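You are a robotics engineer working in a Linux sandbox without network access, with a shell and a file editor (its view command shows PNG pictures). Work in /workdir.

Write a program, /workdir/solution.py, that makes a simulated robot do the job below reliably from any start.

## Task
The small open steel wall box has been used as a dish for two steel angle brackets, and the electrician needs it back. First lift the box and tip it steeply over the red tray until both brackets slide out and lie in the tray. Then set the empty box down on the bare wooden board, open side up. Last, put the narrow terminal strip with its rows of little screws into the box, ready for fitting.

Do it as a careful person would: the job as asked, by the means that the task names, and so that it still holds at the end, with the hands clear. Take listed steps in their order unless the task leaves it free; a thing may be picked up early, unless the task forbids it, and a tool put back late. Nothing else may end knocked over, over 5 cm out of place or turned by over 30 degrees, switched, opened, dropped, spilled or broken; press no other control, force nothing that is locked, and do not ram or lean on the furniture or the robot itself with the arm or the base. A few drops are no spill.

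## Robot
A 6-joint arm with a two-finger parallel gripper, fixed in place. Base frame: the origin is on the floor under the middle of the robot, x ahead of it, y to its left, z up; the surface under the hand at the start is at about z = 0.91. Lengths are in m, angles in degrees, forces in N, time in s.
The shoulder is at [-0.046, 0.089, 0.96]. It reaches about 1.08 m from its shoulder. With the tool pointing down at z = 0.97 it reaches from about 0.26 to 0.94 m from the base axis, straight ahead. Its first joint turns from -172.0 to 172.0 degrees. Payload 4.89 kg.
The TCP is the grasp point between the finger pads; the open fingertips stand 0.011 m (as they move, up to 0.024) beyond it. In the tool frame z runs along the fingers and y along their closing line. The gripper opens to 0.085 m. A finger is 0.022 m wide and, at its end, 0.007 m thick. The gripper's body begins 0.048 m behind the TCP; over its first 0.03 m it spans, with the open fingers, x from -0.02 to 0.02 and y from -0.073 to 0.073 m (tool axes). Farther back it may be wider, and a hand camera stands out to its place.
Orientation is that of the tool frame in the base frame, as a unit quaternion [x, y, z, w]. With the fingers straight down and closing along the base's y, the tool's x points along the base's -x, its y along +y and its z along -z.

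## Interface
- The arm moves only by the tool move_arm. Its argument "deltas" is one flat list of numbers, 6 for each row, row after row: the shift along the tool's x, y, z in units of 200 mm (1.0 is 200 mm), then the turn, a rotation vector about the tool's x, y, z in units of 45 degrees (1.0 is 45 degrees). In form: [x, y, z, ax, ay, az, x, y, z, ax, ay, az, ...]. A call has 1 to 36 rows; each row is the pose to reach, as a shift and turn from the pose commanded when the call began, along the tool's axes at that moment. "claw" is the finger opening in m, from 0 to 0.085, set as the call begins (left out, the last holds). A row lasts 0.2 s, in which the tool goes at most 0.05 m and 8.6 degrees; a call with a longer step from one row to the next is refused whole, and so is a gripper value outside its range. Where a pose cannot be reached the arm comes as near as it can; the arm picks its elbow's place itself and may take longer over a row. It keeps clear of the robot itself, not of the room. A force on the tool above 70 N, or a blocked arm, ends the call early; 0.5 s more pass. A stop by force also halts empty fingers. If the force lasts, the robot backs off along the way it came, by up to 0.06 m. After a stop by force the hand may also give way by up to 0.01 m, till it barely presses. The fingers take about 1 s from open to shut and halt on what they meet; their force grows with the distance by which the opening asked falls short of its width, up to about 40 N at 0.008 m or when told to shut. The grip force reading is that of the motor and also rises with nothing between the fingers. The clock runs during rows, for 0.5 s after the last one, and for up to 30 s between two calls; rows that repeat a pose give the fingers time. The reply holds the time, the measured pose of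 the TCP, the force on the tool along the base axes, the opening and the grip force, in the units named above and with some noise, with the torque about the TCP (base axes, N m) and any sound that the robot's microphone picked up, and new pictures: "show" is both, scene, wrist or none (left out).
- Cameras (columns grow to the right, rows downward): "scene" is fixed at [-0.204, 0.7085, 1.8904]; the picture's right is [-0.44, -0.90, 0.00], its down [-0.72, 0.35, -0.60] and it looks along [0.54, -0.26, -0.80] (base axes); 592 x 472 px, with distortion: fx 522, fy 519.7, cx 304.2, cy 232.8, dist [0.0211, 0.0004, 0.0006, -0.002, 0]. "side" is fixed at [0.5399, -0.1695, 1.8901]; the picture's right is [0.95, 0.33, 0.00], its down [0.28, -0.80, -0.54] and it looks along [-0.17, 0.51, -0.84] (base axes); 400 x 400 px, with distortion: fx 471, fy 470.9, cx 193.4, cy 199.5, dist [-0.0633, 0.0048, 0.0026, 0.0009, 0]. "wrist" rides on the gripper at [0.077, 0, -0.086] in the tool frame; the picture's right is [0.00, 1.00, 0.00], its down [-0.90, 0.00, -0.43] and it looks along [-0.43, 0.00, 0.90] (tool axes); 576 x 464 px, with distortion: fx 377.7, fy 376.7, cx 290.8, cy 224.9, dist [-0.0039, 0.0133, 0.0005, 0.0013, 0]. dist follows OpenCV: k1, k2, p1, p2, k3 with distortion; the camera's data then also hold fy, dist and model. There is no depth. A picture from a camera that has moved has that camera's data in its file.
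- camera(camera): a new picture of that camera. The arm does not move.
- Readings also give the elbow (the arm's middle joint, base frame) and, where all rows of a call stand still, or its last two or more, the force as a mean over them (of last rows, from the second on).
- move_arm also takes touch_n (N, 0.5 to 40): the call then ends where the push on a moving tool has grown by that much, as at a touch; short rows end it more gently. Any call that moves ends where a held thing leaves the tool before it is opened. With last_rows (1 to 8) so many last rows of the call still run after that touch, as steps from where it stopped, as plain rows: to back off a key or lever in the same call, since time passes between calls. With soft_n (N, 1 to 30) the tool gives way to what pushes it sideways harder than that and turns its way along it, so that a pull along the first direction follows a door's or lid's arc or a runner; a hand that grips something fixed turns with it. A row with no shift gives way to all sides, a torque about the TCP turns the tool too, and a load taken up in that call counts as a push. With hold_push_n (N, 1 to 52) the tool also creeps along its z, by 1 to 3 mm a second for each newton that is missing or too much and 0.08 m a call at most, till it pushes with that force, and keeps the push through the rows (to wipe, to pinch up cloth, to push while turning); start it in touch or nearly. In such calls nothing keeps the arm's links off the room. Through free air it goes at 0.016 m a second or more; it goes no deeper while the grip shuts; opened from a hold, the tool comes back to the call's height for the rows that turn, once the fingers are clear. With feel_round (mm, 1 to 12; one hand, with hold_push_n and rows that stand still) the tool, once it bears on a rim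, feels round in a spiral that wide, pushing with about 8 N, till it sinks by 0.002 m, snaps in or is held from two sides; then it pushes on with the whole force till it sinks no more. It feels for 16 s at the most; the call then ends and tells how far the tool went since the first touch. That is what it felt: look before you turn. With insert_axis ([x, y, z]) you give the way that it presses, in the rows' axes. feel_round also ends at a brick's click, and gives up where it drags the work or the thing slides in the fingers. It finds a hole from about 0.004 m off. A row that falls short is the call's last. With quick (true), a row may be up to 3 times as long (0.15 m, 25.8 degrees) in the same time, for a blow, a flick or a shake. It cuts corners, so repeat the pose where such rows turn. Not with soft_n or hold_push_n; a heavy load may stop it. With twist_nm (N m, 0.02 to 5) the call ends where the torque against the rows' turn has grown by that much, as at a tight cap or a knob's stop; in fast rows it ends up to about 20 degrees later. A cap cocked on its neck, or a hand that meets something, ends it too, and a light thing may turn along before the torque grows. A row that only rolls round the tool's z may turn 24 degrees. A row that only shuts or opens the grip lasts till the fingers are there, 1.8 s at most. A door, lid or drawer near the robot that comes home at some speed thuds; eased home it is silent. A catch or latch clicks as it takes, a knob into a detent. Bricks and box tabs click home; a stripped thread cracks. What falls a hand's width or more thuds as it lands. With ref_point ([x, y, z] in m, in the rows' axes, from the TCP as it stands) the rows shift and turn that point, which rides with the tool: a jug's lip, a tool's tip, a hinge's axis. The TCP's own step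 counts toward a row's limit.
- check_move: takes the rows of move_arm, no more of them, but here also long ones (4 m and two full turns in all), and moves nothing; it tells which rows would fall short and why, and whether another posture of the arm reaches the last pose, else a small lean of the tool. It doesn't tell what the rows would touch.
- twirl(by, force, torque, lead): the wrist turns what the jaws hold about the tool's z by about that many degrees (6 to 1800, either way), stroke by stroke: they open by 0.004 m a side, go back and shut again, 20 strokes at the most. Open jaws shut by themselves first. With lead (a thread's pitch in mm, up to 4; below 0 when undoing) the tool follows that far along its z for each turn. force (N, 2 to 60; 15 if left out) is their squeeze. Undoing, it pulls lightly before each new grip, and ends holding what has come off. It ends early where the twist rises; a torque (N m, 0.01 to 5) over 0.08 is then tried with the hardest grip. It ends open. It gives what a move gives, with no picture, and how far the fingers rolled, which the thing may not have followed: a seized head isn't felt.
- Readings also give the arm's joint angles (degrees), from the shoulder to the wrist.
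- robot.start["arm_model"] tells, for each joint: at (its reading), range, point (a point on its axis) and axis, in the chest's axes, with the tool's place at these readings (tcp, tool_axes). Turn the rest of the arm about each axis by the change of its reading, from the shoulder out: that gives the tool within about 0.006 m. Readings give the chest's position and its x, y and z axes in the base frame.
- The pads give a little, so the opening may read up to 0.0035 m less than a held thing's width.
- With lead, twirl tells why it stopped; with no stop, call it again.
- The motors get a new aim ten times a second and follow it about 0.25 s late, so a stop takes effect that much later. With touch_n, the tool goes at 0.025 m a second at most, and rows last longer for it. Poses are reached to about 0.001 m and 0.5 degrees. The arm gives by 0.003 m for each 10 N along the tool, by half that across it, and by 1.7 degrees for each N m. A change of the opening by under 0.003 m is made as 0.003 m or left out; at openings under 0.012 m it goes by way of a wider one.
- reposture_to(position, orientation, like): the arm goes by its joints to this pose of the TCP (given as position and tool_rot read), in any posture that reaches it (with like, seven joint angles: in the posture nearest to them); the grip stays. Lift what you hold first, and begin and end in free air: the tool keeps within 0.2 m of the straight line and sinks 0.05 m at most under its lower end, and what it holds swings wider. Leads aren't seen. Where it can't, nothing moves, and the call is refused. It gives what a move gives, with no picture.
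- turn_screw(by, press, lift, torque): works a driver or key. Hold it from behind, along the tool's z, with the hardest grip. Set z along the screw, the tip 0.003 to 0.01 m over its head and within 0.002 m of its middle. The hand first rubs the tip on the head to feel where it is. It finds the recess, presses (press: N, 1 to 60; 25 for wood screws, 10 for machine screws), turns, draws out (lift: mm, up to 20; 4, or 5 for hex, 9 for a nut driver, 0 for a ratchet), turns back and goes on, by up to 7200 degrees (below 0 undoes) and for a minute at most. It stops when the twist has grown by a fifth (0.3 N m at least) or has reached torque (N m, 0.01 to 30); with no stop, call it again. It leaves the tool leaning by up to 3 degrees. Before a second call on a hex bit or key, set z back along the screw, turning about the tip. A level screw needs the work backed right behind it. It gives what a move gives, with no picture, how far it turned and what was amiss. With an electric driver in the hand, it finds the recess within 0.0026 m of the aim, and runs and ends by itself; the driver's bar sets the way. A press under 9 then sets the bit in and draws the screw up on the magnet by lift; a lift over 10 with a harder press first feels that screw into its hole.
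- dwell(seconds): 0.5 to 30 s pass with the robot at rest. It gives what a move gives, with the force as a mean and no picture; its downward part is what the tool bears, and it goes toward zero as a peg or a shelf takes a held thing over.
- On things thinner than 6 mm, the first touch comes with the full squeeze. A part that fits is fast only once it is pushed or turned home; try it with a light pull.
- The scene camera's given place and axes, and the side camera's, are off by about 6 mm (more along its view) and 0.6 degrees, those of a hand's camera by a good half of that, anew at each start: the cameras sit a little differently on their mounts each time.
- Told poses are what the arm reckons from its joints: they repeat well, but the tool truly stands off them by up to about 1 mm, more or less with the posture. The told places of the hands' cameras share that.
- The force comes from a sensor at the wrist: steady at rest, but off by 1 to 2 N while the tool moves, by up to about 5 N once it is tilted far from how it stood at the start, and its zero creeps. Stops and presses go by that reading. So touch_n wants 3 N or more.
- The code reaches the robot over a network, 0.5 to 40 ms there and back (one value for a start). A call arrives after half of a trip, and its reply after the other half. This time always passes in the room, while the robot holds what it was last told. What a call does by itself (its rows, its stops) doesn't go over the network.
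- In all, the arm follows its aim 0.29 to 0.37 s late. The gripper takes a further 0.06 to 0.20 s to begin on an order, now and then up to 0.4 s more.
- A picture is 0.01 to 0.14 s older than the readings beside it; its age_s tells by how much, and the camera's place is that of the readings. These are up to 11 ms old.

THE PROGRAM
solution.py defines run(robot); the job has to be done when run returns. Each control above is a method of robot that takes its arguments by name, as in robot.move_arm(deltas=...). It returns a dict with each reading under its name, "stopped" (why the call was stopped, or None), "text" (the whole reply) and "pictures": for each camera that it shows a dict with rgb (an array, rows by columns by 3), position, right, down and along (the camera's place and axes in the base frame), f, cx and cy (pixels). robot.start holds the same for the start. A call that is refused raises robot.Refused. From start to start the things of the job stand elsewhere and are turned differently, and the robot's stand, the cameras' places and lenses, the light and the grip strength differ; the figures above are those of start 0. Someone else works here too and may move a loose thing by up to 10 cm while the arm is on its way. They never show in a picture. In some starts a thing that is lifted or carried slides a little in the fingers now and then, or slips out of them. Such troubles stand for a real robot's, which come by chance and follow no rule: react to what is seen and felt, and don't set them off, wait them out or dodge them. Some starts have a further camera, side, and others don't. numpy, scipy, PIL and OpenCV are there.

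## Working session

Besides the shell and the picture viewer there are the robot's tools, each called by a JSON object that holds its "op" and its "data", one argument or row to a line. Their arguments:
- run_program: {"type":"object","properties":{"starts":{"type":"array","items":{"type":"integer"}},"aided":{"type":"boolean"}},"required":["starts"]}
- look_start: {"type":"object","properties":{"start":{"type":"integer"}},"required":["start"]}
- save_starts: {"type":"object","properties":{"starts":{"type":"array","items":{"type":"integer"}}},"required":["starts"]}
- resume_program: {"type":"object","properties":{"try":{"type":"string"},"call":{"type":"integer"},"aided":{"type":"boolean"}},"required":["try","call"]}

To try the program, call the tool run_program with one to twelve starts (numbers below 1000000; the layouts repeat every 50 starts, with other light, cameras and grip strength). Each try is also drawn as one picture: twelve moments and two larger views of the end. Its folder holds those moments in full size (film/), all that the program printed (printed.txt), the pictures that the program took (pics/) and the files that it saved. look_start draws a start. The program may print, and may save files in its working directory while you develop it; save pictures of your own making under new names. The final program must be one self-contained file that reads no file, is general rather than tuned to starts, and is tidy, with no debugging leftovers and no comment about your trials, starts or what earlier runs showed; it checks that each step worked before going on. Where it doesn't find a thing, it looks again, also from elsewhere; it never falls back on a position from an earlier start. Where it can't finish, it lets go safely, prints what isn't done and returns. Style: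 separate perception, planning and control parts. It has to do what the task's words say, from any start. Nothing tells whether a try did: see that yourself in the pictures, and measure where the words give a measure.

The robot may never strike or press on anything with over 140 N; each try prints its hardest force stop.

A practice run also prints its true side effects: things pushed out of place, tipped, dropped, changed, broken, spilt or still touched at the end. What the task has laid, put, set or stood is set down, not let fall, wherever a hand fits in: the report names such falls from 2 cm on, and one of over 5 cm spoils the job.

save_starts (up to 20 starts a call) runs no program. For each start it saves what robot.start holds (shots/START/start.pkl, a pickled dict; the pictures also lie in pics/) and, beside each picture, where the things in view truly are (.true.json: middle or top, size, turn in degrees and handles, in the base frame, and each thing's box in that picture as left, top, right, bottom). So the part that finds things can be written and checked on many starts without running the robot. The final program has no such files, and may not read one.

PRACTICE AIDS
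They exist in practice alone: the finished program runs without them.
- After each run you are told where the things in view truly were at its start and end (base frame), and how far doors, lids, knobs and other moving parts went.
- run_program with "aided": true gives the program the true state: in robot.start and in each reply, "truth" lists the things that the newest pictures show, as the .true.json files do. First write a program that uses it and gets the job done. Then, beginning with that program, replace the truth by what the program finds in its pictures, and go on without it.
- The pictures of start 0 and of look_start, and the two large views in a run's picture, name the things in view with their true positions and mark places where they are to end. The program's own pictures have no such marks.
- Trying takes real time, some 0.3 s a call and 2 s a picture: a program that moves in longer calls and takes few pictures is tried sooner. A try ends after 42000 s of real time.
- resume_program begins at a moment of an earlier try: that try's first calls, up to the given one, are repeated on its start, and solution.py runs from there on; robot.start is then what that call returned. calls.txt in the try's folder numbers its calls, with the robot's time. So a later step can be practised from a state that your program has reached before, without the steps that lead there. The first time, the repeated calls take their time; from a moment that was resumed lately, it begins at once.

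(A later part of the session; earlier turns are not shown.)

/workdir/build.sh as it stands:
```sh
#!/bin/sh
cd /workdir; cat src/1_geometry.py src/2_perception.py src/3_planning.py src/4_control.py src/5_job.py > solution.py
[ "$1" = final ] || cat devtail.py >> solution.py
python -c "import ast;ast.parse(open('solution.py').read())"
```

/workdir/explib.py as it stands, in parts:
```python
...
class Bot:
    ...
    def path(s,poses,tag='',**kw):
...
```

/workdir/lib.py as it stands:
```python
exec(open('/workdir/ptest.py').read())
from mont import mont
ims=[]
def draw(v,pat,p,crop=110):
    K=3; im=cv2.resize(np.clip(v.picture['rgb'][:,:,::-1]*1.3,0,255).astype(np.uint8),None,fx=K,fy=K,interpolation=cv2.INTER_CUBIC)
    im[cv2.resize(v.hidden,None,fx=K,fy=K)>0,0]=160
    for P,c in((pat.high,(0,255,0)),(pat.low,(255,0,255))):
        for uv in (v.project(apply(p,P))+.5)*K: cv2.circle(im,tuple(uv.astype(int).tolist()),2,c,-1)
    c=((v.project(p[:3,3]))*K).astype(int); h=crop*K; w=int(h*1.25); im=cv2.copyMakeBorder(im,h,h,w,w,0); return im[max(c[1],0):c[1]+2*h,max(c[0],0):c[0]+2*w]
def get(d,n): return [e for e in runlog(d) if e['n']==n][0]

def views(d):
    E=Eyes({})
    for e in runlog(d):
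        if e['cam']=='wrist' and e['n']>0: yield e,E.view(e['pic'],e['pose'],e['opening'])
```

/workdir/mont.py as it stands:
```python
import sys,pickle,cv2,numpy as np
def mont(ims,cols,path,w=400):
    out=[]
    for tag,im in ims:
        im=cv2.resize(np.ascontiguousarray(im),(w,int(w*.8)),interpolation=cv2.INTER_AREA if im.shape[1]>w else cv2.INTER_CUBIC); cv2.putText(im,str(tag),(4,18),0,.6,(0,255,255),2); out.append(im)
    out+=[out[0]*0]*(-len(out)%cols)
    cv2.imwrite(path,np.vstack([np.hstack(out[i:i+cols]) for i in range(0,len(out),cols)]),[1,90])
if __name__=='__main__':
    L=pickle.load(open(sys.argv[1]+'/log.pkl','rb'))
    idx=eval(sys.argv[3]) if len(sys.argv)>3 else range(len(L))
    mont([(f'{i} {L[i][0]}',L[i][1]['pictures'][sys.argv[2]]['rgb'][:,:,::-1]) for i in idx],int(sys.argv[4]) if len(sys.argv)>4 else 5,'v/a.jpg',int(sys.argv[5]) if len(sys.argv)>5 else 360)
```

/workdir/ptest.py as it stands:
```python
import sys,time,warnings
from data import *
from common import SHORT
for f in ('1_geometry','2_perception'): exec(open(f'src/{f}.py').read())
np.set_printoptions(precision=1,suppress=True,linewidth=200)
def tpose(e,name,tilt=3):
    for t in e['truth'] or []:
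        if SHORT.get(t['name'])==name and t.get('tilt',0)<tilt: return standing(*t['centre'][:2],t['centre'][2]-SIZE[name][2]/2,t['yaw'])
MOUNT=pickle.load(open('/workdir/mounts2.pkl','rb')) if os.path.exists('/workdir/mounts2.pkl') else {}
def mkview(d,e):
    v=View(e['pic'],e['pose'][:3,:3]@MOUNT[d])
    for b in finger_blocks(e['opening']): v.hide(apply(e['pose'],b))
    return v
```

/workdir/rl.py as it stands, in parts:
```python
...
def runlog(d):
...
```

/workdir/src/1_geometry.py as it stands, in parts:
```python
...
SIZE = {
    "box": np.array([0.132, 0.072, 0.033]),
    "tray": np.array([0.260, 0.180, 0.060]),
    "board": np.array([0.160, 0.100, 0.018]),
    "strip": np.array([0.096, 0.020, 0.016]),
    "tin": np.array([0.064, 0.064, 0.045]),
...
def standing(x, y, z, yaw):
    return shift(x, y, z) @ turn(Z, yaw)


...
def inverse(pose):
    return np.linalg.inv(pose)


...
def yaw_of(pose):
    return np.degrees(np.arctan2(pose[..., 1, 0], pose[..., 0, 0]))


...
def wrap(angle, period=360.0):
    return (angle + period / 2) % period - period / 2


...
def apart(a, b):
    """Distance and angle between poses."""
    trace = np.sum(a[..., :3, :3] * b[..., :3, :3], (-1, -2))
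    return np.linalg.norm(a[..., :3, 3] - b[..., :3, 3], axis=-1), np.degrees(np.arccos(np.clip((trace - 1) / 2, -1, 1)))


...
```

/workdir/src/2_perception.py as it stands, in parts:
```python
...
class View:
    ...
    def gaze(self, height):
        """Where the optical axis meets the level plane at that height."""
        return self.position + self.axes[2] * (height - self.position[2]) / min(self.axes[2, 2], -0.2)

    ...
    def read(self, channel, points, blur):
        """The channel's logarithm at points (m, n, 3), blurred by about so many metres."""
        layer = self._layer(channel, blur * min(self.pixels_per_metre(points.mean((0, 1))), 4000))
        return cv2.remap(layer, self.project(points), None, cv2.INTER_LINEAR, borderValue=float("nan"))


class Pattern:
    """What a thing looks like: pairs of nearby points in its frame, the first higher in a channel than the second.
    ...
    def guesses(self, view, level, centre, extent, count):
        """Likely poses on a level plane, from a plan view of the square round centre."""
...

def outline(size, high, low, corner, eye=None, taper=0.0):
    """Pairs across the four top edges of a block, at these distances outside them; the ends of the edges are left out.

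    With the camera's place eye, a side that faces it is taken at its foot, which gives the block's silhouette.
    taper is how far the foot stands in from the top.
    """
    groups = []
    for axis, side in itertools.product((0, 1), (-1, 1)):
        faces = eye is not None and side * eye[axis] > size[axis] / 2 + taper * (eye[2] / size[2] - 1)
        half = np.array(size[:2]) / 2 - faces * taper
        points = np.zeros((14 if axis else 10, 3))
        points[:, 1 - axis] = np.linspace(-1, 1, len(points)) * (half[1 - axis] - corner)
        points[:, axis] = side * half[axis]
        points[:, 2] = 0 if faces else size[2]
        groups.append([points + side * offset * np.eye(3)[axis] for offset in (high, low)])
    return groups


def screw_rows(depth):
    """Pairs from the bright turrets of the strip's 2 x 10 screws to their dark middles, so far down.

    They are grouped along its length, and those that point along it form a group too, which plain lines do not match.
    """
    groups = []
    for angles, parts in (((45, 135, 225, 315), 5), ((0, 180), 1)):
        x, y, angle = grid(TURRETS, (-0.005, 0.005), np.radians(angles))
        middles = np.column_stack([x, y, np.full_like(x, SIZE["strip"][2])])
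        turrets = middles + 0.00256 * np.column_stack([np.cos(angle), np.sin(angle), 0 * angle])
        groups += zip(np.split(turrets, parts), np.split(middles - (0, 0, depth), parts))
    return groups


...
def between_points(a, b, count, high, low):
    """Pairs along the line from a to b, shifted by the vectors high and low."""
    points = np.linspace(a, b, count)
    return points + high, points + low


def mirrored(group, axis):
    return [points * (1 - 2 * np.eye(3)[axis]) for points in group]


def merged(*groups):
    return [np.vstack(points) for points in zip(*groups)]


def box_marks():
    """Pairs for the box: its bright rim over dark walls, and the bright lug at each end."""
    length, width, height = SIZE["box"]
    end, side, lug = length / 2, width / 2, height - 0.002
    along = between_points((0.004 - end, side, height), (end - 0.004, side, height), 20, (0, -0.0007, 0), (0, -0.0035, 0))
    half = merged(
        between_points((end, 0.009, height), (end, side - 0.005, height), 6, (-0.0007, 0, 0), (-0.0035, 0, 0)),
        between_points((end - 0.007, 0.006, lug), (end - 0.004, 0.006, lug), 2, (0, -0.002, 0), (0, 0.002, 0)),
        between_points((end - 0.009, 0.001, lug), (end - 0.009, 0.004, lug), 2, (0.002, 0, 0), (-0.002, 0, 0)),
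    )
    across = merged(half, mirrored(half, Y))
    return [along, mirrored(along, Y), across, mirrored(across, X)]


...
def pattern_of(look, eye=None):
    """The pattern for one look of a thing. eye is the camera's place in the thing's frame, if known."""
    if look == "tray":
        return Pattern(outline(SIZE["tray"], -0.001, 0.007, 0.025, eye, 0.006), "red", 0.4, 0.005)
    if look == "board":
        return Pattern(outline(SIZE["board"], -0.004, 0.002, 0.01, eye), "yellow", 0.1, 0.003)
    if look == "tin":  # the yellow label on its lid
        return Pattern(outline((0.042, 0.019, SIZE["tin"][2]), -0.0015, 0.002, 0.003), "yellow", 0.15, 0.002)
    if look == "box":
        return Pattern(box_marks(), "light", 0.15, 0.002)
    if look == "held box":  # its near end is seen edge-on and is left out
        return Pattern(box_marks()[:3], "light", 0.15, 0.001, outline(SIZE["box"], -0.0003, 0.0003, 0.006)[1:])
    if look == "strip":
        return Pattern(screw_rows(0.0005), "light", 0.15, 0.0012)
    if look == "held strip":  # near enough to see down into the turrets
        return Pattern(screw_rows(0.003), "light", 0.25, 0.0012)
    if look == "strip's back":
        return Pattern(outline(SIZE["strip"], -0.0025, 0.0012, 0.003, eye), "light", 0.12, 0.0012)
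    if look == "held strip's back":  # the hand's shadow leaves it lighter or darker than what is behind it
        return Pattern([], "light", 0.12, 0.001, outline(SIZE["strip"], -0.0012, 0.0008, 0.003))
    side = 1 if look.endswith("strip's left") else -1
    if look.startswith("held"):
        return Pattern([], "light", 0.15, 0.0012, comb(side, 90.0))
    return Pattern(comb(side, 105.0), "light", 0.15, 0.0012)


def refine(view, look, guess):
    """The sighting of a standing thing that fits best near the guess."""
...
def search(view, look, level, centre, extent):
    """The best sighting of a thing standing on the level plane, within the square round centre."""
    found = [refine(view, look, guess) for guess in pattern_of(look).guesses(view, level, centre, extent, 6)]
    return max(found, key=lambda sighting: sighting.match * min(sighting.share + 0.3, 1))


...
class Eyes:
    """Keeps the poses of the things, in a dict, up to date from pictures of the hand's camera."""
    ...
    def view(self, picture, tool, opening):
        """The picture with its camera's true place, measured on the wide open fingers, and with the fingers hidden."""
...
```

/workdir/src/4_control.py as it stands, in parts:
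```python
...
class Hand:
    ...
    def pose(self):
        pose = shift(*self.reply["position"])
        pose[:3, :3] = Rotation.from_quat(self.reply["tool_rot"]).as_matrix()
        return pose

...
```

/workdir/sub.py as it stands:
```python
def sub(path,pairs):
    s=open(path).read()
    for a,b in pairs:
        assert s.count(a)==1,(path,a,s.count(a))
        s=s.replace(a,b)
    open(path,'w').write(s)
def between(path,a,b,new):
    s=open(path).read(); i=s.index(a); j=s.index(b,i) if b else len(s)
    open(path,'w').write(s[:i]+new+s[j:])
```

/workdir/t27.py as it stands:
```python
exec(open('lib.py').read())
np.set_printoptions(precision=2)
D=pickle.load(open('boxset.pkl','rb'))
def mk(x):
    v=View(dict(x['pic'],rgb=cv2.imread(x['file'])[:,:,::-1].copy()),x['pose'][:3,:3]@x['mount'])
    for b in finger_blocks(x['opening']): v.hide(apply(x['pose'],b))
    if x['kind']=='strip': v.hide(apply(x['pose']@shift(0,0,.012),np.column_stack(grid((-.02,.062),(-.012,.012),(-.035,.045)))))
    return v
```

```bash
cd /workdir && cat > t29.py <<'E'
exec(open('t27.py').read())
import sys
old=pattern_of
class Either(Pattern):
    def match(self, view, pose):
        match = np.tanh(self._differences(view, pose[None], 0.25)[0]); seen = np.isfinite(match)
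        groups = [match[seen & (self.group == i)] for i in range(8)]
        m=np.array([g.mean() if len(g)>=3 else np.nan for g in groups]); m=np.fmax(m[:4],m[[7,6,5,4]]-DISC); m=m[np.isfinite(m)]
        return ((m.mean()+m.min())/2 if len(m) else 0.),seen.mean()
class Pairwise(Pattern):
    def _differences(self, view, poses, blur):
        a,b=np.split(Pattern._differences(self,view,poses,blur),2,-1); return np.maximum(a,b-DISC)
def marks(out):
    length, width, height = SIZE["box"]
    end, side, lug = length / 2, width / 2, height - 0.002
    along = between_points((0.004 - end, side, height), (end - 0.004, side, height), 20, (0, -0.0007, 0), (0, out, 0))
    half = merged(
        between_points((end, 0.009, height), (end, side - 0.005, height), 6, (-0.0007, 0, 0), (out, 0, 0)),
        between_points((end - 0.007, 0.006, lug), (end - 0.004, 0.006, lug), 2, (0, -0.002, 0), (0, 0.002, 0)),
        between_points((end - 0.009, 0.001, lug), (end - 0.009, 0.004, lug), 2, (0.002, 0, 0), (-0.002, 0, 0)),
    )
    across = merged(half, mirrored(half, Y))
    return [along, mirrored(along, Y), across, mirrored(across, X)]
def variant(k):
    global DISC; DISC=0
    if k=='cur': return old('box')
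    if k=='unsigned': return Pattern([],'light',.15,.002,box_marks())
    if k=='endsuns': return Pattern(box_marks()[:2],'light',.15,.002,box_marks()[2:])
    if k=='either': return Either(box_marks(),'light',.15,.002,outline(SIZE['box'],-.0007,.0015,.004))
    if k=='pair':
        p=Pairwise(box_marks()+marks(.0018),'light',.15,.002); p.group=p.group[:len(p.group)//2]; return p
    if k=='pairu':
        p=Pairwise(box_marks(),'light',.15,.002,marks(.0018)); p.group=p.group[:len(p.group)//2]; return p
for k in sys.argv[1:]:
    pat=variant(k); pattern_of=lambda look,eye=None:pat
    P=[];N=[];Er=[]
    for i,x in enumerate(D):
        if x['kind']=='check' or x['run']=='023_start53' and x['ref'] is not None and x['kind']!='survey':
            v=mk(x); s=refine(v,'box',x['ref'])
            if s.share>.5: P.append((round(float(s.match),2),x['run'][4:],x['n'])); Er.append(1000*float(apart(s.pose,x['ref'])[0]))
        if i%5==0 and x['kind']!='strip':
            v=mk(x)
            for lev in (.91,):
                for g in old('box').guesses(v,lev,v.gaze(lev),.33,6):
                    s=refine(v,'box',g)
                    if s.share>.5 and (x['ref'] is None or np.linalg.norm((s.pose-x['ref'])[:2,3])>.035 or abs(wrap(yaw_of(s.pose)-yaw_of(x['ref']),180))>10): N.append((round(float(s.match),2),x['run'][4:],x['n'],round(float(s.share),2)))
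    print(k,'pos',sorted(P)[:7],'err',np.percentile(Er,[50,90,100]),'\n   neg',sorted(N)[::-1][:6],flush=True)
E
(timeout 570 python t29.py cur unsigned either > /tmp/o1 &) ; timeout 570 python t29.py endsuns pair pairu; sleep 5; cat /tmp/o1
```

```text
endsuns pos [(0.0, 'start53', 324), (0.57, 'start53', 321), (0.73, 'start53', 55), (0.75, 'start53', 327), (0.79, 'start163', 100), (0.8, 'start163', 79), (0.82, 'start155', 54)] err [0.49 1.96 5.14] 
   neg [(0.63, 'start52', 27, 0.55), (0.63, 'start22', 24, 0.6), (0.63, 'start19', 48, 0.54), (0.63, 'start157', 6, 0.55), (0.62, 'start168', 4, 0.62), (0.62, 'start168', 4, 0.62)]
pair pos [(0.79, 'start53', 321), (0.83, 'start53', 324), (0.87, 'start53', 327), (0.92, 'start163', 100), (0.93, 'start151', 53), (0.93, 'start163', 79), (0.93, 'start26', 62)] err [0.47 1.9  5.3 ] 
   neg [(0.56, 'start163', 37, 0.69), (0.55, 'start19', 48, 0.56), (0.55, 'start11', 56, 0.68), (0.54, 'start6', 14, 0.64), (0.54, 'start52', 27, 0.57), (0.53, 'start7', 6, 0.57)]
pairu pos [(0.78, 'start53', 324), (0.88, 'start28', 62), (0.91, 'start53', 321), (0.92, 'start163', 100), (0.93, 'start151', 53), (0.93, 'start163', 79), (0.94, 'start1', 57)] err [0.49 1.9  5.14] 
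   neg [(0.77, 'start20', 74, 1.0), (0.66, 'start168', 4, 0.64), (0.64, 'start6', 85, 1.0), (0.64, 'start23', 64, 1.0), (0.64, 'start168', 4, 0.64), (0.63, 'start52', 27, 0.55)]
cur pos [(0.22, 'start53', 321), (0.31, 'start53', 324), (0.71, 'start53', 327), (0.73, 'start163', 79), (0.74, 'start53', 55), (0.77, 'start163', 100), (0.82, 'start75', 55)] err [ 0.44  1.92 12.45] 
   neg [(0.5, 'start163', 37, 0.89), (0.49, 'start19', 48, 0.57), (0.48, 'start19', 28, 0.56), (0.48, 'start161', 28, 0.57), (0.47, 'start58', 27, 0.57), (0.47, 'start22', 24, 0.55)]
unsigned pos [(0.8, 'start163', 79), (0.8, 'start163', 100), (0.82, 'start75', 55), (0.84, 'start75', 58), (0.86, 'start155', 54), (0.86, 'start53', 55), (0.87, 'start155', 75)] err [0.49 1.96 5.14] 
   neg [(0.7, 'start20', 74, 1.0), (0.63, 'start52', 27, 0.55), (0.63, 'start22', 24, 0.6), (0.63, 'start19', 48, 0.56), (0.63, 'start157', 6, 0.55), (0.62, 'start6', 85, 1.0)]
either pos [(0.09, 'start53', 321), (0.44, 'start53', 324), (0.82, 'start53', 327), (0.86, 'start166', 55), (0.86, 'start53', 55), (0.87, 'start155', 54), (0.88, 'start153', 49)] err [ 0.56  1.87 17.96] 
   neg [(0.7, 'start13', 17, 1.0), (0.7, 'start13', 17, 1.0), (0.53, 'start19', 48, 0.57), (0.52, 'start168', 4, 0.6), (0.51, 'start168', 4, 0.62), (0.5, 'start58', 27, 0.58)]
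```

```bash
cd /workdir && cat > /tmp/e.py <<'E'
from sub import *
sub('src/2_perception.py',[
('''def outline(size, high, low, corner, eye=None, taper=0.0):''','''class EitherPattern(Pattern):
    """A pattern with a second pair for each of its pairs; the one that matches better counts."""

    def __init__(self, groups, seconds, *settings):
        super().__init__(groups, *settings)
        self.seconds = Pattern(seconds, *settings)

    def _differences(self, view, poses, blur):
        return np.maximum(super()._differences(view, poses, blur), self.seconds._differences(view, poses, blur))


def outline(size, high, low, corner, eye=None, taper=0.0):'''),
('''def box_marks():
    """Pairs for the box: its bright rim over dark walls, and the bright lug at each end."""''','''def box_marks(out=-0.0035):
    """Pairs for the box: from its bright rim to points so far outside it, and round the bright lug at each end."""'''),
('''20, (0, -0.0007, 0), (0, -0.0035, 0))''','''20, (0, -0.0007, 0), (0, out, 0))'''),
('''6, (-0.0007, 0, 0), (-0.0035, 0, 0)),''','''6, (-0.0007, 0, 0), (out, 0, 0)),'''),
('''    if look == "box":
        return Pattern(box_marks(), "light", 0.15, 0.002)''','''    if look == "box":  # its walls are dark inside unless the light falls on them
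        return EitherPattern(box_marks(), box_marks(0.0018), "light", 0.15, 0.002)'''),
])
E
PYTHONPATH=. python /tmp/e.py; cat > t30.py <<'E'
"""margins of the patterns in the logged unaided finds"""
exec(open('lib.py').read())
import re
R=collections.defaultdict(list); NO=collections.Counter()
for d in sorted(glob.glob('runs/0*')):
    if d<'runs/013' or not os.path.exists(d+'/trace.txt') or len(glob.glob(d+'/pics/*.png'))<14: continue
    F=collections.defaultdict(list); n=0; known={}
    for l in open(d+'/trace.txt'):
        if l[0]=='#': n=int(l.split()[0][1:]); tag=l.split()[1]
        if n>75: break
        m=re.search(r'find (\w+) (?:\w+ )?\[(.*)\] yaw (\S+)',l)
        if m and 'rough' not in l and m[1] in('tray','board','strip') and ('locate' in tag or m[1]=='strip'): F[n].append((m[1],standing(*map(float,m[2].split()),float(m[3])),tag))
        m=re.search(r'find (\w+) (no|None)',l)
        if m and 'locate' in tag: NO[m[1],d[5:],tag.split('/')[0]]+=1
    E=Eyes({})
    for e in runlog(d):
        if e['cam']!='wrist' or e['n']==0 or e['n']>75: continue
        if len(E.mount_errors)>=3: E.mount_errors=(E.mount_errors*3)[:9]
        if e['n'] in F or len(E.mount_errors)<3: v=E.view(e['pic'],e['pose'],e['opening'])
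        for name,p,tag in F.get(e['n'],[]):
            if e['opening']<.084 and name!='strip': continue
            s=pattern_of(name,(inverse(p)@[*v.position,1])[:3]).match(v,p); R[name].append((round(float(s[0]),2),d[5:],e['n']))
for k,r in R.items(): print(k,len(r),np.percentile([a[0] for a in r],[10,25,50]).round(2).tolist(),sorted(r)[:6])
print(NO)
E
time python t30.py
```

```text
board 47 [0.92, 0.93, 0.94] [(0.89, '014_start169', 21), (0.89, '019_start163', 27), (0.9, '014_start163', 27), (0.91, '014_start167', 30), (0.92, '014_start162', 18), (0.92, '019_start19', 21)]
tray 52 [0.71, 0.92, 0.95] [(0.58, '019_start19', 42), (0.58, '019_start19', 59), (0.59, '013_start155', 15), (0.59, '019_start19', 24), (0.62, '014_start169', 24), (0.71, '019_start12', 24)]
strip 99 [1.0, 1.0, 1.0] [(-0.55, '021_start52', 70), (-0.53, '020_start52', 73), (-0.42, '021_start75', 75), (-0.39, '021_start52', 74), (0.74, '014_start166', 58), (0.83, '023_start66', 58)]
Counter({('tray', '013_start152', 'empty_box'): 6, ('tray', '013_start161', 'empty_box'): 4, ('strip', '014_start153', 'lay_strip'): 3, ('strip', '021_start74', 'lay_strip'): 2})
real	0m43.348s
user	0m39.525s
sys	0m3.253s
```

```bash
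cd /workdir && cat > t31.py <<'E'
exec(open('lib.py').read())
import re
np.set_printoptions(precision=3)
for d,n,name in (('019_start19',24,'tray'),('013_start155',15,'tray'),('014_start169',24,'tray'),('019_start12',24,'tray'),('014_start166',58,'strip'),('023_start66',58,'strip')):
    k=0
    for l in open(f'runs/{d}/trace.txt'):
        if l[0]=='#': k=int(l.split()[0][1:])
        m=re.search(rf'find {name} (?:\w+ )?\[(.*)\] yaw (\S+)',l)
        if m and k==n: p=standing(*map(float,m[1].split()),float(m[2]))
    for e,v in views('runs/'+d):
        if e['n']==n: break
    pat=pattern_of(name,(inverse(p)@[*v.position,1])[:3]); m=np.tanh(pat._differences(v,p[None],.25)[0])
    print(d,pat.match(v,p),[round(float(np.nanmean(m[pat.group==i])),2) for i in range(pat.group.max()+1)])
    ims.append((d,draw(v,pat,p,220 if name=='tray' else 90)))
mont(ims,3,'v/a.jpg',620)
E
python t31.py
```

```text
019_start19 (np.float32(0.61410546), np.float64(1.0)) [0.96, 0.98, 0.91, 0.43]
013_start155 (np.float32(0.58789855), np.float64(0.9791666666666666)) [0.97, 0.98, 0.95, 0.38]
014_start169 (np.float32(0.61550856), np.float64(1.0)) [0.96, 0.98, 0.93, 0.43]
019_start12 (np.float32(0.7036064), np.float64(1.0)) [0.97, 0.97, 0.7, 0.62]
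014_start166 (np.float32(0.94116044), np.float64(1.0)) [0.99, 0.99, 0.99, 0.97, 0.91, 0.99]
023_start66 (np.float32(0.87450784), np.float64(1.0)) [0.8, 0.97, 0.97, 0.97, 0.97, 0.97]
```

View /workdir/v/a.jpg

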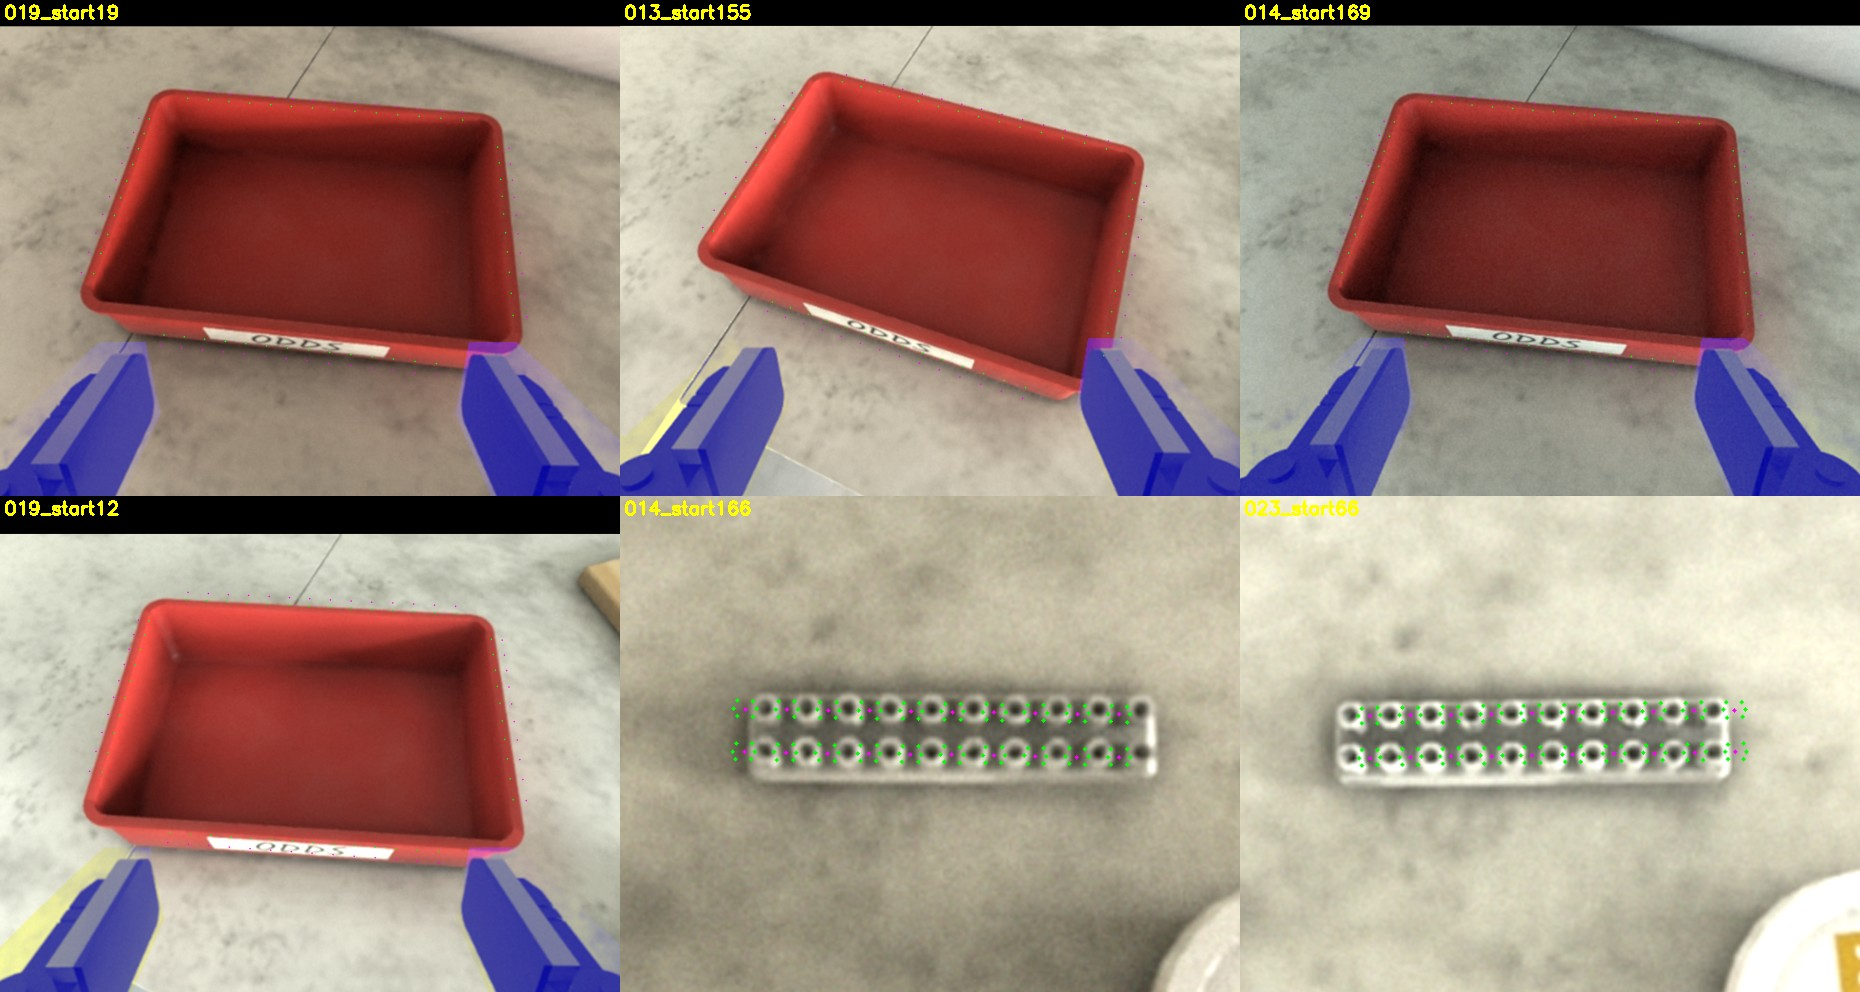

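```bash
cd /workdir && cat > /tmp/e.py <<'E'
from sub import *
sub('src/2_perception.py',[
('''        return Pattern(outline(SIZE["tray"], -0.001, 0.007, 0.025, eye, 0.006), "red", 0.4, 0.005)
''','''        return Pattern(tray_sides(eye), "red", 0.4, 0.005)
'''),
('''def screw_rows(depth):''','''def tray_sides(eye):
    """Pairs round the tray, except at the foot of a long side's middle, where its white label is."""
    sides = outline(SIZE["tray"], -0.001, 0.007, 0.025, eye, 0.006)
    red = [(high[:, 2] > 0) | (np.abs(high[:, 0]) > 0.06) for high, _ in sides]
    return [(high[keep], low[keep]) for (high, low), keep in zip(sides, red)]


def screw_rows(depth):'''),
])
E
PYTHONPATH=. python /tmp/e.py; cat > t32.py <<'E'
"""re-run every logged standing find with the current perception, from the previous known pose"""
exec(open('lib.py').read())
import re
names=sys.argv[1].split(',')
R=collections.defaultdict(list)
for d in sorted(glob.glob('runs/0*')):
    if d<'runs/013' or not os.path.exists(d+'/trace.txt') or len(glob.glob(d+'/pics/*.png'))<14: continue
    F=collections.defaultdict(list); n=0
    for l in open(d+'/trace.txt'):
        if l[0]=='#': n=int(l.split()[0][1:]); tag=l.split()[1]
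        m=re.search(r'find (\w+) (?:\w+ )?\[(.*)\] yaw (\S+)',l)
        if m and 'rough' not in l and m[1] in names and 'locate' in tag and n<160: F[n].append((m[1],standing(*map(float,m[2].split()),float(m[3])),tag))
    E=Eyes({})
    for e in runlog(d):
        if e['cam']!='wrist' or e['n']==0 or e['n']>160: continue
        if len(E.mount_errors)>=3: E.mount_errors=(E.mount_errors*3)[:9]
        if e['n'] in F or len(E.mount_errors)<3: v=E.view(e['pic'],e['pose'],e['opening'])
        for name,p,tag in F.get(e['n'],[]):
            if e['opening']<.084: continue
            s=refine(v,name,p@standing(.003,-.003,0,1)); R[name].append((round(float(s.match),2),d[5:],e['n'],round(1000*float(apart(s.pose,p)[0]),1),round(s.share,2)))
for k,r in R.items(): print(k,len(r),np.percentile([a[0] for a in r],[10,25,50]).round(2).tolist(),[a[:4] for a in sorted(r)[:6]],'moved',sorted(a[3] for a in r)[-5:],'share',sorted(float(a[4]) for a in r)[:5])
E
time python t32.py tray,box
```

```text
tray 73 [0.9, 0.92, 0.95] [(0.81, '014_start165', 15, 3.9), (0.82, '021_start74', 15, 4.6), (0.83, '014_start165', 70, 2.0), (0.84, '013_start155', 15, 2.1), (0.87, '014_start162', 82, 5.0), (0.88, '019_start19', 42, 2.1)] moved [5.0, 5.4, 5.5, 5.9, 6.3] share [0.92, 0.92, 0.94, 0.94, 0.94]
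box 128 [0.97, 0.99, 0.99] [(0.93, '013_start151', 53, 0.1), (0.93, '019_start163', 79, 4.7), (0.93, '019_start163', 100, 4.8), (0.93, '023_start53', 55, 0.7), (0.94, '021_start74', 50, 0.3), (0.95, '013_start155', 54, 0.3)] moved [0.6, 0.6, 0.7, 4.7, 4.8] share [1.0, 1.0, 1.0, 1.0, 1.0]
real	0m54.046s
user	0m49.623s
sys	0m3.437s
```

```bash
cd /workdir && ./build.sh && tail -3 solution.py
```

```text
    traced(Eyes,'confirm',lambda r,s,v,n:f"{n} {r}")
    traced(Eyes,'in_hand',lambda r,s,v,n,t,h:f"{n} {'None' if r is None else ((inverse(h)@r)[:3,3]*1000).round(1).tolist()+[round(float(apart(h,squared(r))[1]),1)]}")
    Job(R).run()
```

{"op": "run_program", "data": {
  "starts": [12,153,170,171,172,173,174,175,176,177,178,179]
}}

```text
start 12: the program ran to its end; ended at 178 s after 107 calls; force stops 0; side effects: none; picture: runs/024_start12/film.png
truly, at the start (base frame, m): double back box middle [0.524, 0.508, 0.926], turned 45.0 degrees; odds tray middle [0.343, 0.777, 0.94], turned -24.0 degrees; angle bracket middle [0.503, 0.487, 0.934], turned 45.0 degrees; angle bracket middle [0.545, 0.53, 0.934], turned 45.0 degrees; bare skirting sample middle [0.705, 0.787, 0.919], turned -92.0 degrees; terminal strip middle [0.592, 0.36, 0.918], turned 151.0 degrees
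truly, at the end (base frame, m): double back box middle [0.704, 0.788, 0.944], turned 88.0 degrees; odds tray middle [0.343, 0.777, 0.94], turned -24.0 degrees; angle bracket middle [0.414, 0.695, 0.934], turned 93.0 degrees; angle bracket middle [0.312, 0.723, 0.934], turned -32.0 degrees; bare skirting sample middle [0.705, 0.787, 0.919], turned -92.0 degrees; terminal strip middle [0.703, 0.787, 0.94], turned 88.0 degrees
truly, parts that move: far middle drawer slides from 0 (shut) to 420 (open) mm: 0 at the start, 0 to 0 on the way, 0 at the end
Setback while trying to tip the brackets into the tray: the box slipped out of the fingers.

start 153: the program ran to its end; ended at 176 s after 89 calls; force stops 0; side effects: none; picture: runs/024_start153/film.png
truly, at the start (base frame, m): double back box middle [0.483, 0.479, 0.926], turned 45.0 degrees; odds tray middle [0.291, 0.678, 0.94], turned 28.0 degrees; angle bracket middle [0.462, 0.457, 0.934], turned 45.0 degrees; angle bracket middle [0.504, 0.5, 0.934], turned 45.0 degrees; bare skirting sample middle [0.799, 0.737, 0.919], turned 130.0 degrees; terminal strip middle [0.675, 0.524, 0.918], turned -159.0 degrees
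truly, at the end (base frame, m): double back box middle [0.783, 0.723, 0.944], turned 95.0 degrees; odds tray middle [0.291, 0.676, 0.94], turned 28.0 degrees; angle bracket middle [0.227, 0.592, 0.934], turned -38.0 degrees; angle bracket middle [0.255, 0.597, 0.936], turned -119.0 degrees; bare skirting sample middle [0.799, 0.737, 0.919], turned 130.0 degrees; terminal strip middle [0.785, 0.721, 0.942], turned -85.0 degrees; far top drawer middle [0.497, 0.615, 0.759], slid to 0.0 (shut 0.0, open 0.42)
truly, parts that move: far top drawer slides from 0 (shut) to 420 (open) mm: 0 at the start, 0 to 0 on the way, 0 at the end; oven mode dial turns from 0 (shut) to 270 (open) degrees: 0 at the start, 0 to 0 on the way, 0 at the end; far middle drawer slides from 0 (shut) to 420 (open) mm: 0 at the start, 0 to 0 on the way, 0 at the end
Setback while trying to lay the strip in the box: the strip slipped out of the fingers.

start 170: the program ran to its end; ended at 136 s after 78 calls; force stops 0; side effects: none; picture: runs/024_start170/film.png
truly, at the start (base frame, m): double back box middle [0.518, -0.232, 0.926], turned -45.0 degrees; odds tray middle [0.716, -0.091, 0.94], turned 82.0 degrees; angle bracket middle [0.496, -0.211, 0.934], turned -45.0 degrees; angle bracket middle [0.539, -0.253, 0.934], turned -45.0 degrees; bare skirting sample middle [0.733, -0.509, 0.919], turned -101.0 degrees; terminal strip middle [0.389, -0.252, 0.918], turned 104.0 degrees
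truly, at the end (base frame, m): double back box middle [0.722, -0.502, 0.944], turned -82.0 degrees; odds tray middle [0.713, -0.087, 0.94], turned 83.0 degrees; angle bracket middle [0.69, -0.023, 0.915], turned -50.0 degrees; angle bracket middle [0.686, -0.098, 0.934], turned -52.0 degrees; bare skirting sample middle [0.733, -0.509, 0.919], turned -101.0 degrees; terminal strip middle [0.721, -0.501, 0.94], turned 97.0 degrees
truly, parts that move: far top drawer slides from 0 (shut) to 420 (open) mm: 0 at the start, 0 to 0 on the way, 0 at the end; far middle drawer slides from 0 (shut) to 420 (open) mm: 0 at the start, 0 to 0 on the way, 0 at the end; oven mode dial turns from 0 (shut) to 270 (open) degrees: 0 at the start, 0 to 0 on the way, 0 at the end

start 171: the program ran to its end; ended at 121 s after 69 calls; force stops 0; side effects: none; picture: runs/024_start171/film.png
truly, at the start (base frame, m): double back box middle [0.458, 0.501, 0.926], turned 45.0 degrees; odds tray middle [0.337, 0.778, 0.94], turned -17.0 degrees; angle bracket middle [0.437, 0.479, 0.934], turned 45.0 degrees; angle bracket middle [0.48, 0.522, 0.934], turned 45.0 degrees; bare skirting sample middle [0.829, 0.599, 0.919], turned -100.0 degrees; terminal strip middle [0.593, 0.327, 0.918], turned 80.0 degrees
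truly, at the end (base frame, m): double back box middle [0.827, 0.603, 0.944], turned 80.0 degrees; odds tray middle [0.335, 0.775, 0.94], turned -18.0 degrees; angle bracket middle [0.399, 0.75, 0.934], turned -150.0 degrees; angle bracket middle [0.4, 0.805, 0.934], turned 116.0 degrees; bare skirting sample middle [0.829, 0.599, 0.919], turned -100.0 degrees; terminal strip middle [0.826, 0.603, 0.94], turned 81.0 degrees; far top drawer middle [0.533, 0.651, 0.759], slid to 0.0 (shut 0.0, open 0.42)
truly, parts that move: far top drawer slides from 0 (shut) to 420 (open) mm: 0 at the start, 0 to 0 on the way, 0 at the end; far middle drawer slides from 0 (shut) to 420 (open) mm: 0 at the start, 0 to 0 on the way, 0 at the end; oven mode dial turns from 0 (shut) to 270 (open) degrees: 0 at the start, 0 to 0 on the way, 0 at the end

start 172: the program ran to its end; ended at 130 s after 71 calls; force stops 0; side effects: none; picture: runs/024_start172/film.png
truly, at the start (base frame, m): double back box middle [0.556, 0.598, 0.926], turned 45.0 degrees; odds tray middle [0.371, 0.766, 0.94], turned -174.0 degrees; angle bracket middle [0.535, 0.577, 0.934], turned 45.0 degrees; angle bracket middle [0.577, 0.619, 0.934], turned 45.0 degrees; bare skirting sample middle [0.737, 0.762, 0.919], turned -39.0 degrees; terminal strip middle [0.646, 0.335, 0.918], turned -3.0 degrees
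truly, at the end (base frame, m): double back box middle [0.722, 0.751, 0.944], turned -6.0 degrees; odds tray middle [0.372, 0.765, 0.94], turned -174.0 degrees; angle bracket middle [0.313, 0.73, 0.934], turned -36.0 degrees; angle bracket middle [0.474, 0.798, 0.934], turned -174.0 degrees; bare skirting sample middle [0.737, 0.762, 0.919], turned -39.0 degrees; terminal strip middle [0.723, 0.752, 0.94], turned -3.0 degrees
truly, parts that move: far top drawer slides from 0 (shut) to 420 (open) mm: 0 at the start, 0 to 0 on the way, 0 at the end; far middle drawer slides from 0 (shut) to 420 (open) mm: 0 at the start, 0 to 0 on the way, 0 at the end; oven mode dial turns from 0 (shut) to 270 (open) degrees: 0 at the start, 0 to 0 on the way, 0 at the end

start 173: the program ran to its end; ended at 167 s after 106 calls; force stops 0; side effects: none; picture: runs/024_start173/film.png
truly, at the start (base frame, m): double back box middle [0.451, 0.581, 0.926], turned 45.0 degrees; odds tray middle [0.366, 0.761, 0.94], turned 50.0 degrees; angle bracket middle [0.43, 0.56, 0.934], turned 45.0 degrees; angle bracket middle [0.472, 0.602, 0.934], turned 45.0 degrees; bare skirting sample middle [0.69, 0.773, 0.919], turned -141.0 degrees; terminal strip middle [0.714, 0.457, 0.918], turned -175.0 degrees
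truly, at the end (base frame, m): double back box middle [0.691, 0.771, 0.944], turned 33.0 degrees; odds tray middle [0.365, 0.76, 0.94], turned 50.0 degrees; angle bracket middle [0.31, 0.685, 0.934], turned 104.0 degrees; angle bracket middle [0.348, 0.645, 0.934], turned -130.0 degrees; bare skirting sample middle [0.69, 0.773, 0.919], turned -141.0 degrees; terminal strip middle [0.692, 0.769, 0.94], turned -147.0 degrees; far top drawer middle [0.533, 0.651, 0.759], slid to 0.0 (shut 0.0, open 0.42)
truly, parts that move: far top drawer slides from 0 (shut) to 420 (open) mm: 0 at the start, 0 to 0 on the way, 0 at the end; far middle drawer slides from 0 (shut) to 420 (open) mm: 0 at the start, 0 to 0 on the way, 0 at the end
Setback while trying to tip the brackets into the tray: the box slipped out of the fingers.
Setback while trying to tip the brackets into the tray: the box slipped out of the fingers.

start 174: the program ran to its end; ended at 161 s after 83 calls; force stops 0; side effects: none; picture: runs/024_start174/film.png
truly, at the start (base frame, m): double back box middle [0.527, 0.569, 0.926], turned 45.0 degrees; odds tray middle [0.435, 0.866, 0.94], turned -1.0 degrees; angle bracket middle [0.506, 0.548, 0.934], turned 45.0 degrees; angle bracket middle [0.548, 0.59, 0.934], turned 45.0 degrees; bare skirting sample middle [0.64, 0.671, 0.919], turned -34.0 degrees; terminal strip middle [0.6, 0.511, 0.918], turned -136.0 degrees
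truly, at the end (base frame, m): double back box middle [0.636, 0.676, 0.944], turned -34.0 degrees; odds tray middle [0.435, 0.865, 0.94], turned -1.0 degrees; angle bracket middle [0.461, 0.813, 0.934], turned -136.0 degrees; angle bracket middle [0.452, 0.852, 0.934], turned -7.0 degrees; bare skirting sample middle [0.64, 0.671, 0.919], turned -34.0 degrees; terminal strip middle [0.636, 0.677, 0.94], turned -34.0 degrees; far top drawer middle [0.533, 0.651, 0.759], slid to 0.0 (shut 0.0, open 0.42)
truly, parts that move: far top drawer slides from 0 (shut) to 420 (open) mm: 0 at the start, 0 to 0 on the way, 0 at the end; far middle drawer slides from 0 (shut) to 420 (open) mm: 0 at the start, 0 to 0 on the way, 0 at the end

start 175: the program ran to its end; ended at 143 s after 81 calls; force stops 0; side effects: none; picture: runs/024_start175/film.png
truly, at the start (base frame, m): double back box middle [0.545, 0.487, 0.926], turned 45.0 degrees; odds tray middle [0.384, 0.72, 0.94], turned 17.0 degrees; angle bracket middle [0.524, 0.466, 0.934], turned 45.0 degrees; angle bracket middle [0.566, 0.508, 0.934], turned 45.0 degrees; bare skirting sample middle [0.693, 0.802, 0.919], turned -85.0 degrees; terminal strip middle [0.666, 0.41, 0.918], turned -54.0 degrees
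truly, at the end (base frame, m): double back box middle [0.692, 0.798, 0.944], turned 95.0 degrees; odds tray middle [0.384, 0.719, 0.94], turned 17.0 degrees; angle bracket middle [0.316, 0.651, 0.934], turned -11.0 degrees; angle bracket middle [0.359, 0.648, 0.935], turned -63.0 degrees; bare skirting sample middle [0.693, 0.802, 0.919], turned -85.0 degrees; terminal strip middle [0.692, 0.799, 0.94], turned -85.0 degrees; far top drawer middle [0.533, 0.651, 0.759], slid to 0.0 (shut 0.0, open 0.42)
truly, parts that move: oven mode dial turns from 0 (shut) to 270 (open) degrees: 0 at the start, 0 to 0 on the way, 0 at the end; far top drawer slides from 0 (shut) to 420 (open) mm: 0 at the start, 0 to 0 on the way, 0 at the end; far middle drawer slides from 0 (shut) to 420 (open) mm: 0 at the start, 0 to 0 on the way, 0 at the end

start 176: the program ran to its end; ended at 135 s after 79 calls; force stops 0; side effects: none; picture: runs/024_start176/film.png
truly, at the start (base frame, m): double back box middle [0.443, 0.486, 0.926], turned 45.0 degrees; odds tray middle [0.343, 0.797, 0.94], turned -65.0 degrees; angle bracket middle [0.422, 0.464, 0.934], turned 45.0 degrees; angle bracket middle [0.465, 0.507, 0.934], turned 45.0 degrees; bare skirting sample middle [0.778, 0.737, 0.919], turned -48.0 degrees; terminal strip middle [0.615, 0.332, 0.918], turned -86.0 degrees
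truly, at the end (base frame, m): double back box middle [0.767, 0.718, 0.944], turned 100.0 degrees; odds tray middle [0.343, 0.795, 0.94], turned -65.0 degrees; angle bracket middle [0.35, 0.683, 0.934], turned 107.0 degrees; angle bracket middle [0.331, 0.717, 0.935], turned -10.0 degrees; bare skirting sample middle [0.778, 0.737, 0.919], turned -48.0 degrees; terminal strip middle [0.768, 0.718, 0.94], turned -90.0 degrees; far top drawer middle [0.533, 0.651, 0.759], slid to 0.0 (shut 0.0, open 0.42)
truly, parts that move: far top drawer slides from 0 (shut) to 420 (open) mm: 0 at the start, 0 to 0 on the way, 0 at the end; far middle drawer slides from 0 (shut) to 420 (open) mm: 0 at the start, 0 to 0 on the way, 0 at the end

start 177: the program ran to its end; ended at 198 s after 117 calls; force stops 0; side effects: none; picture: runs/024_start177/film.png
truly, at the start (base frame, m): double back box middle [0.39, 0.643, 0.926], turned 45.0 degrees; odds tray middle [0.306, 0.859, 0.94], turned 69.0 degrees; angle bracket middle [0.369, 0.621, 0.934], turned 45.0 degrees; angle bracket middle [0.411, 0.664, 0.934], turned 45.0 degrees; bare skirting sample middle [0.755, 0.679, 0.919], turned 31.0 degrees; terminal strip middle [0.287, 0.598, 0.918], turned 121.0 degrees
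truly, at the end (base frame, m): double back box middle [0.752, 0.681, 0.944], turned 26.0 degrees; odds tray middle [0.306, 0.859, 0.94], turned 69.0 degrees; angle bracket middle [0.224, 0.785, 0.934], turned -98.0 degrees; angle bracket middle [0.283, 0.862, 0.934], turned -95.0 degrees; bare skirting sample middle [0.755, 0.679, 0.919], turned 31.0 degrees; terminal strip middle [0.752, 0.682, 0.94], turned -154.0 degrees; far top drawer middle [0.497, 0.686, 0.759], slid to 0.0 (shut 0.0, open 0.42)
truly, parts that move: far top drawer slides from 0 (shut) to 420 (open) mm: 0 at the start, 0 to 0 on the way, 0 at the end; far middle drawer slides from 0 (shut) to 420 (open) mm: 0 at the start, 0 to 0 on the way, 0 at the end
Setback while trying to stand the box on the board: the box slipped out of the fingers.
Setback while trying to stand the box on the board: the box slipped out of the fingers.
Setback while trying to stand the box on the board: the box slipped out of the fingers.

start 178: the program ran to its end; ended at 194 s after 106 calls; force stops 0; side effects: none; picture: runs/024_start178/film.png
truly, at the start (base frame, m): double back box middle [0.278, -0.401, 0.926], turned -45.0 degrees; odds tray middle [0.459, -0.24, 0.94], turned -35.0 degrees; angle bracket middle [0.257, -0.38, 0.934], turned -45.0 degrees; angle bracket middle [0.299, -0.422, 0.934], turned -45.0 degrees; bare skirting sample middle [0.625, -0.582, 0.919], turned 25.0 degrees; terminal strip middle [0.173, -0.559, 0.918], turned 1.0 degrees
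truly, at the end (base frame, m): double back box middle [0.619, -0.573, 0.944], turned 4.0 degrees; odds tray middle [0.457, -0.24, 0.94], turned -35.0 degrees; angle bracket middle [0.372, -0.235, 0.934], turned 80.0 degrees; angle bracket middle [0.476, -0.289, 0.934], turned 19.0 degrees; bare skirting sample middle [0.625, -0.582, 0.919], turned 25.0 degrees; terminal strip middle [0.618, -0.573, 0.94], turned 4.0 degrees; far top drawer middle [0.439, -0.391, 0.759], slid to 0.0 (shut 0.0, open 0.42)
truly, parts that move: far top drawer slides from 0 (shut) to 420 (open) mm: 0 at the start, 0 to 0 on the way, 0 at the end; far middle drawer slides from 0 (shut) to 420 (open) mm: 0 at the start, 0 to 0 on the way, 0 at the end
Setback while trying to tip the brackets into the tray: there is no clear way for the arm.

start 179: the program ran to its end; ended at 122 s after 80 calls; force stops 0; side effects: none; picture: runs/024_start179/film.png
truly, at the start (base frame, m): double back box middle [0.542, 0.491, 0.926], turned 45.0 degrees; odds tray middle [0.515, 0.73, 0.94], turned 55.0 degrees; angle bracket middle [0.521, 0.469, 0.934], turned 45.0 degrees; angle bracket middle [0.563, 0.512, 0.934], turned 45.0 degrees; bare skirting sample middle [0.668, 0.611, 0.919], turned -139.0 degrees; terminal strip middle [0.644, 0.392, 0.918], turned -128.0 degrees
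truly, at the end (base frame, m): double back box middle [0.666, 0.612, 0.944], turned 43.0 degrees; odds tray middle [0.513, 0.728, 0.94], turned 55.0 degrees; angle bracket middle [0.457, 0.672, 0.915], turned -40.0 degrees; angle bracket middle [0.574, 0.721, 0.934], turned 172.0 degrees; bare skirting sample middle [0.668, 0.611, 0.919], turned -139.0 degrees; terminal strip middle [0.667, 0.611, 0.94], turned -137.0 degrees; far top drawer middle [0.533, 0.651, 0.759], slid to 0.0 (shut 0.0, open 0.42); tin of flux middle [0.775, 0.455, 0.932], turned 45.0 degrees
truly, parts that move: far top drawer slides from 0 (shut) to 420 (open) mm: 0 at the start, 0 to 0 on the way, 0 at the end; far middle drawer slides from 0 (shut) to 420 (open) mm: 0 at the start, 0 to 0 on the way, 0 at the end
```

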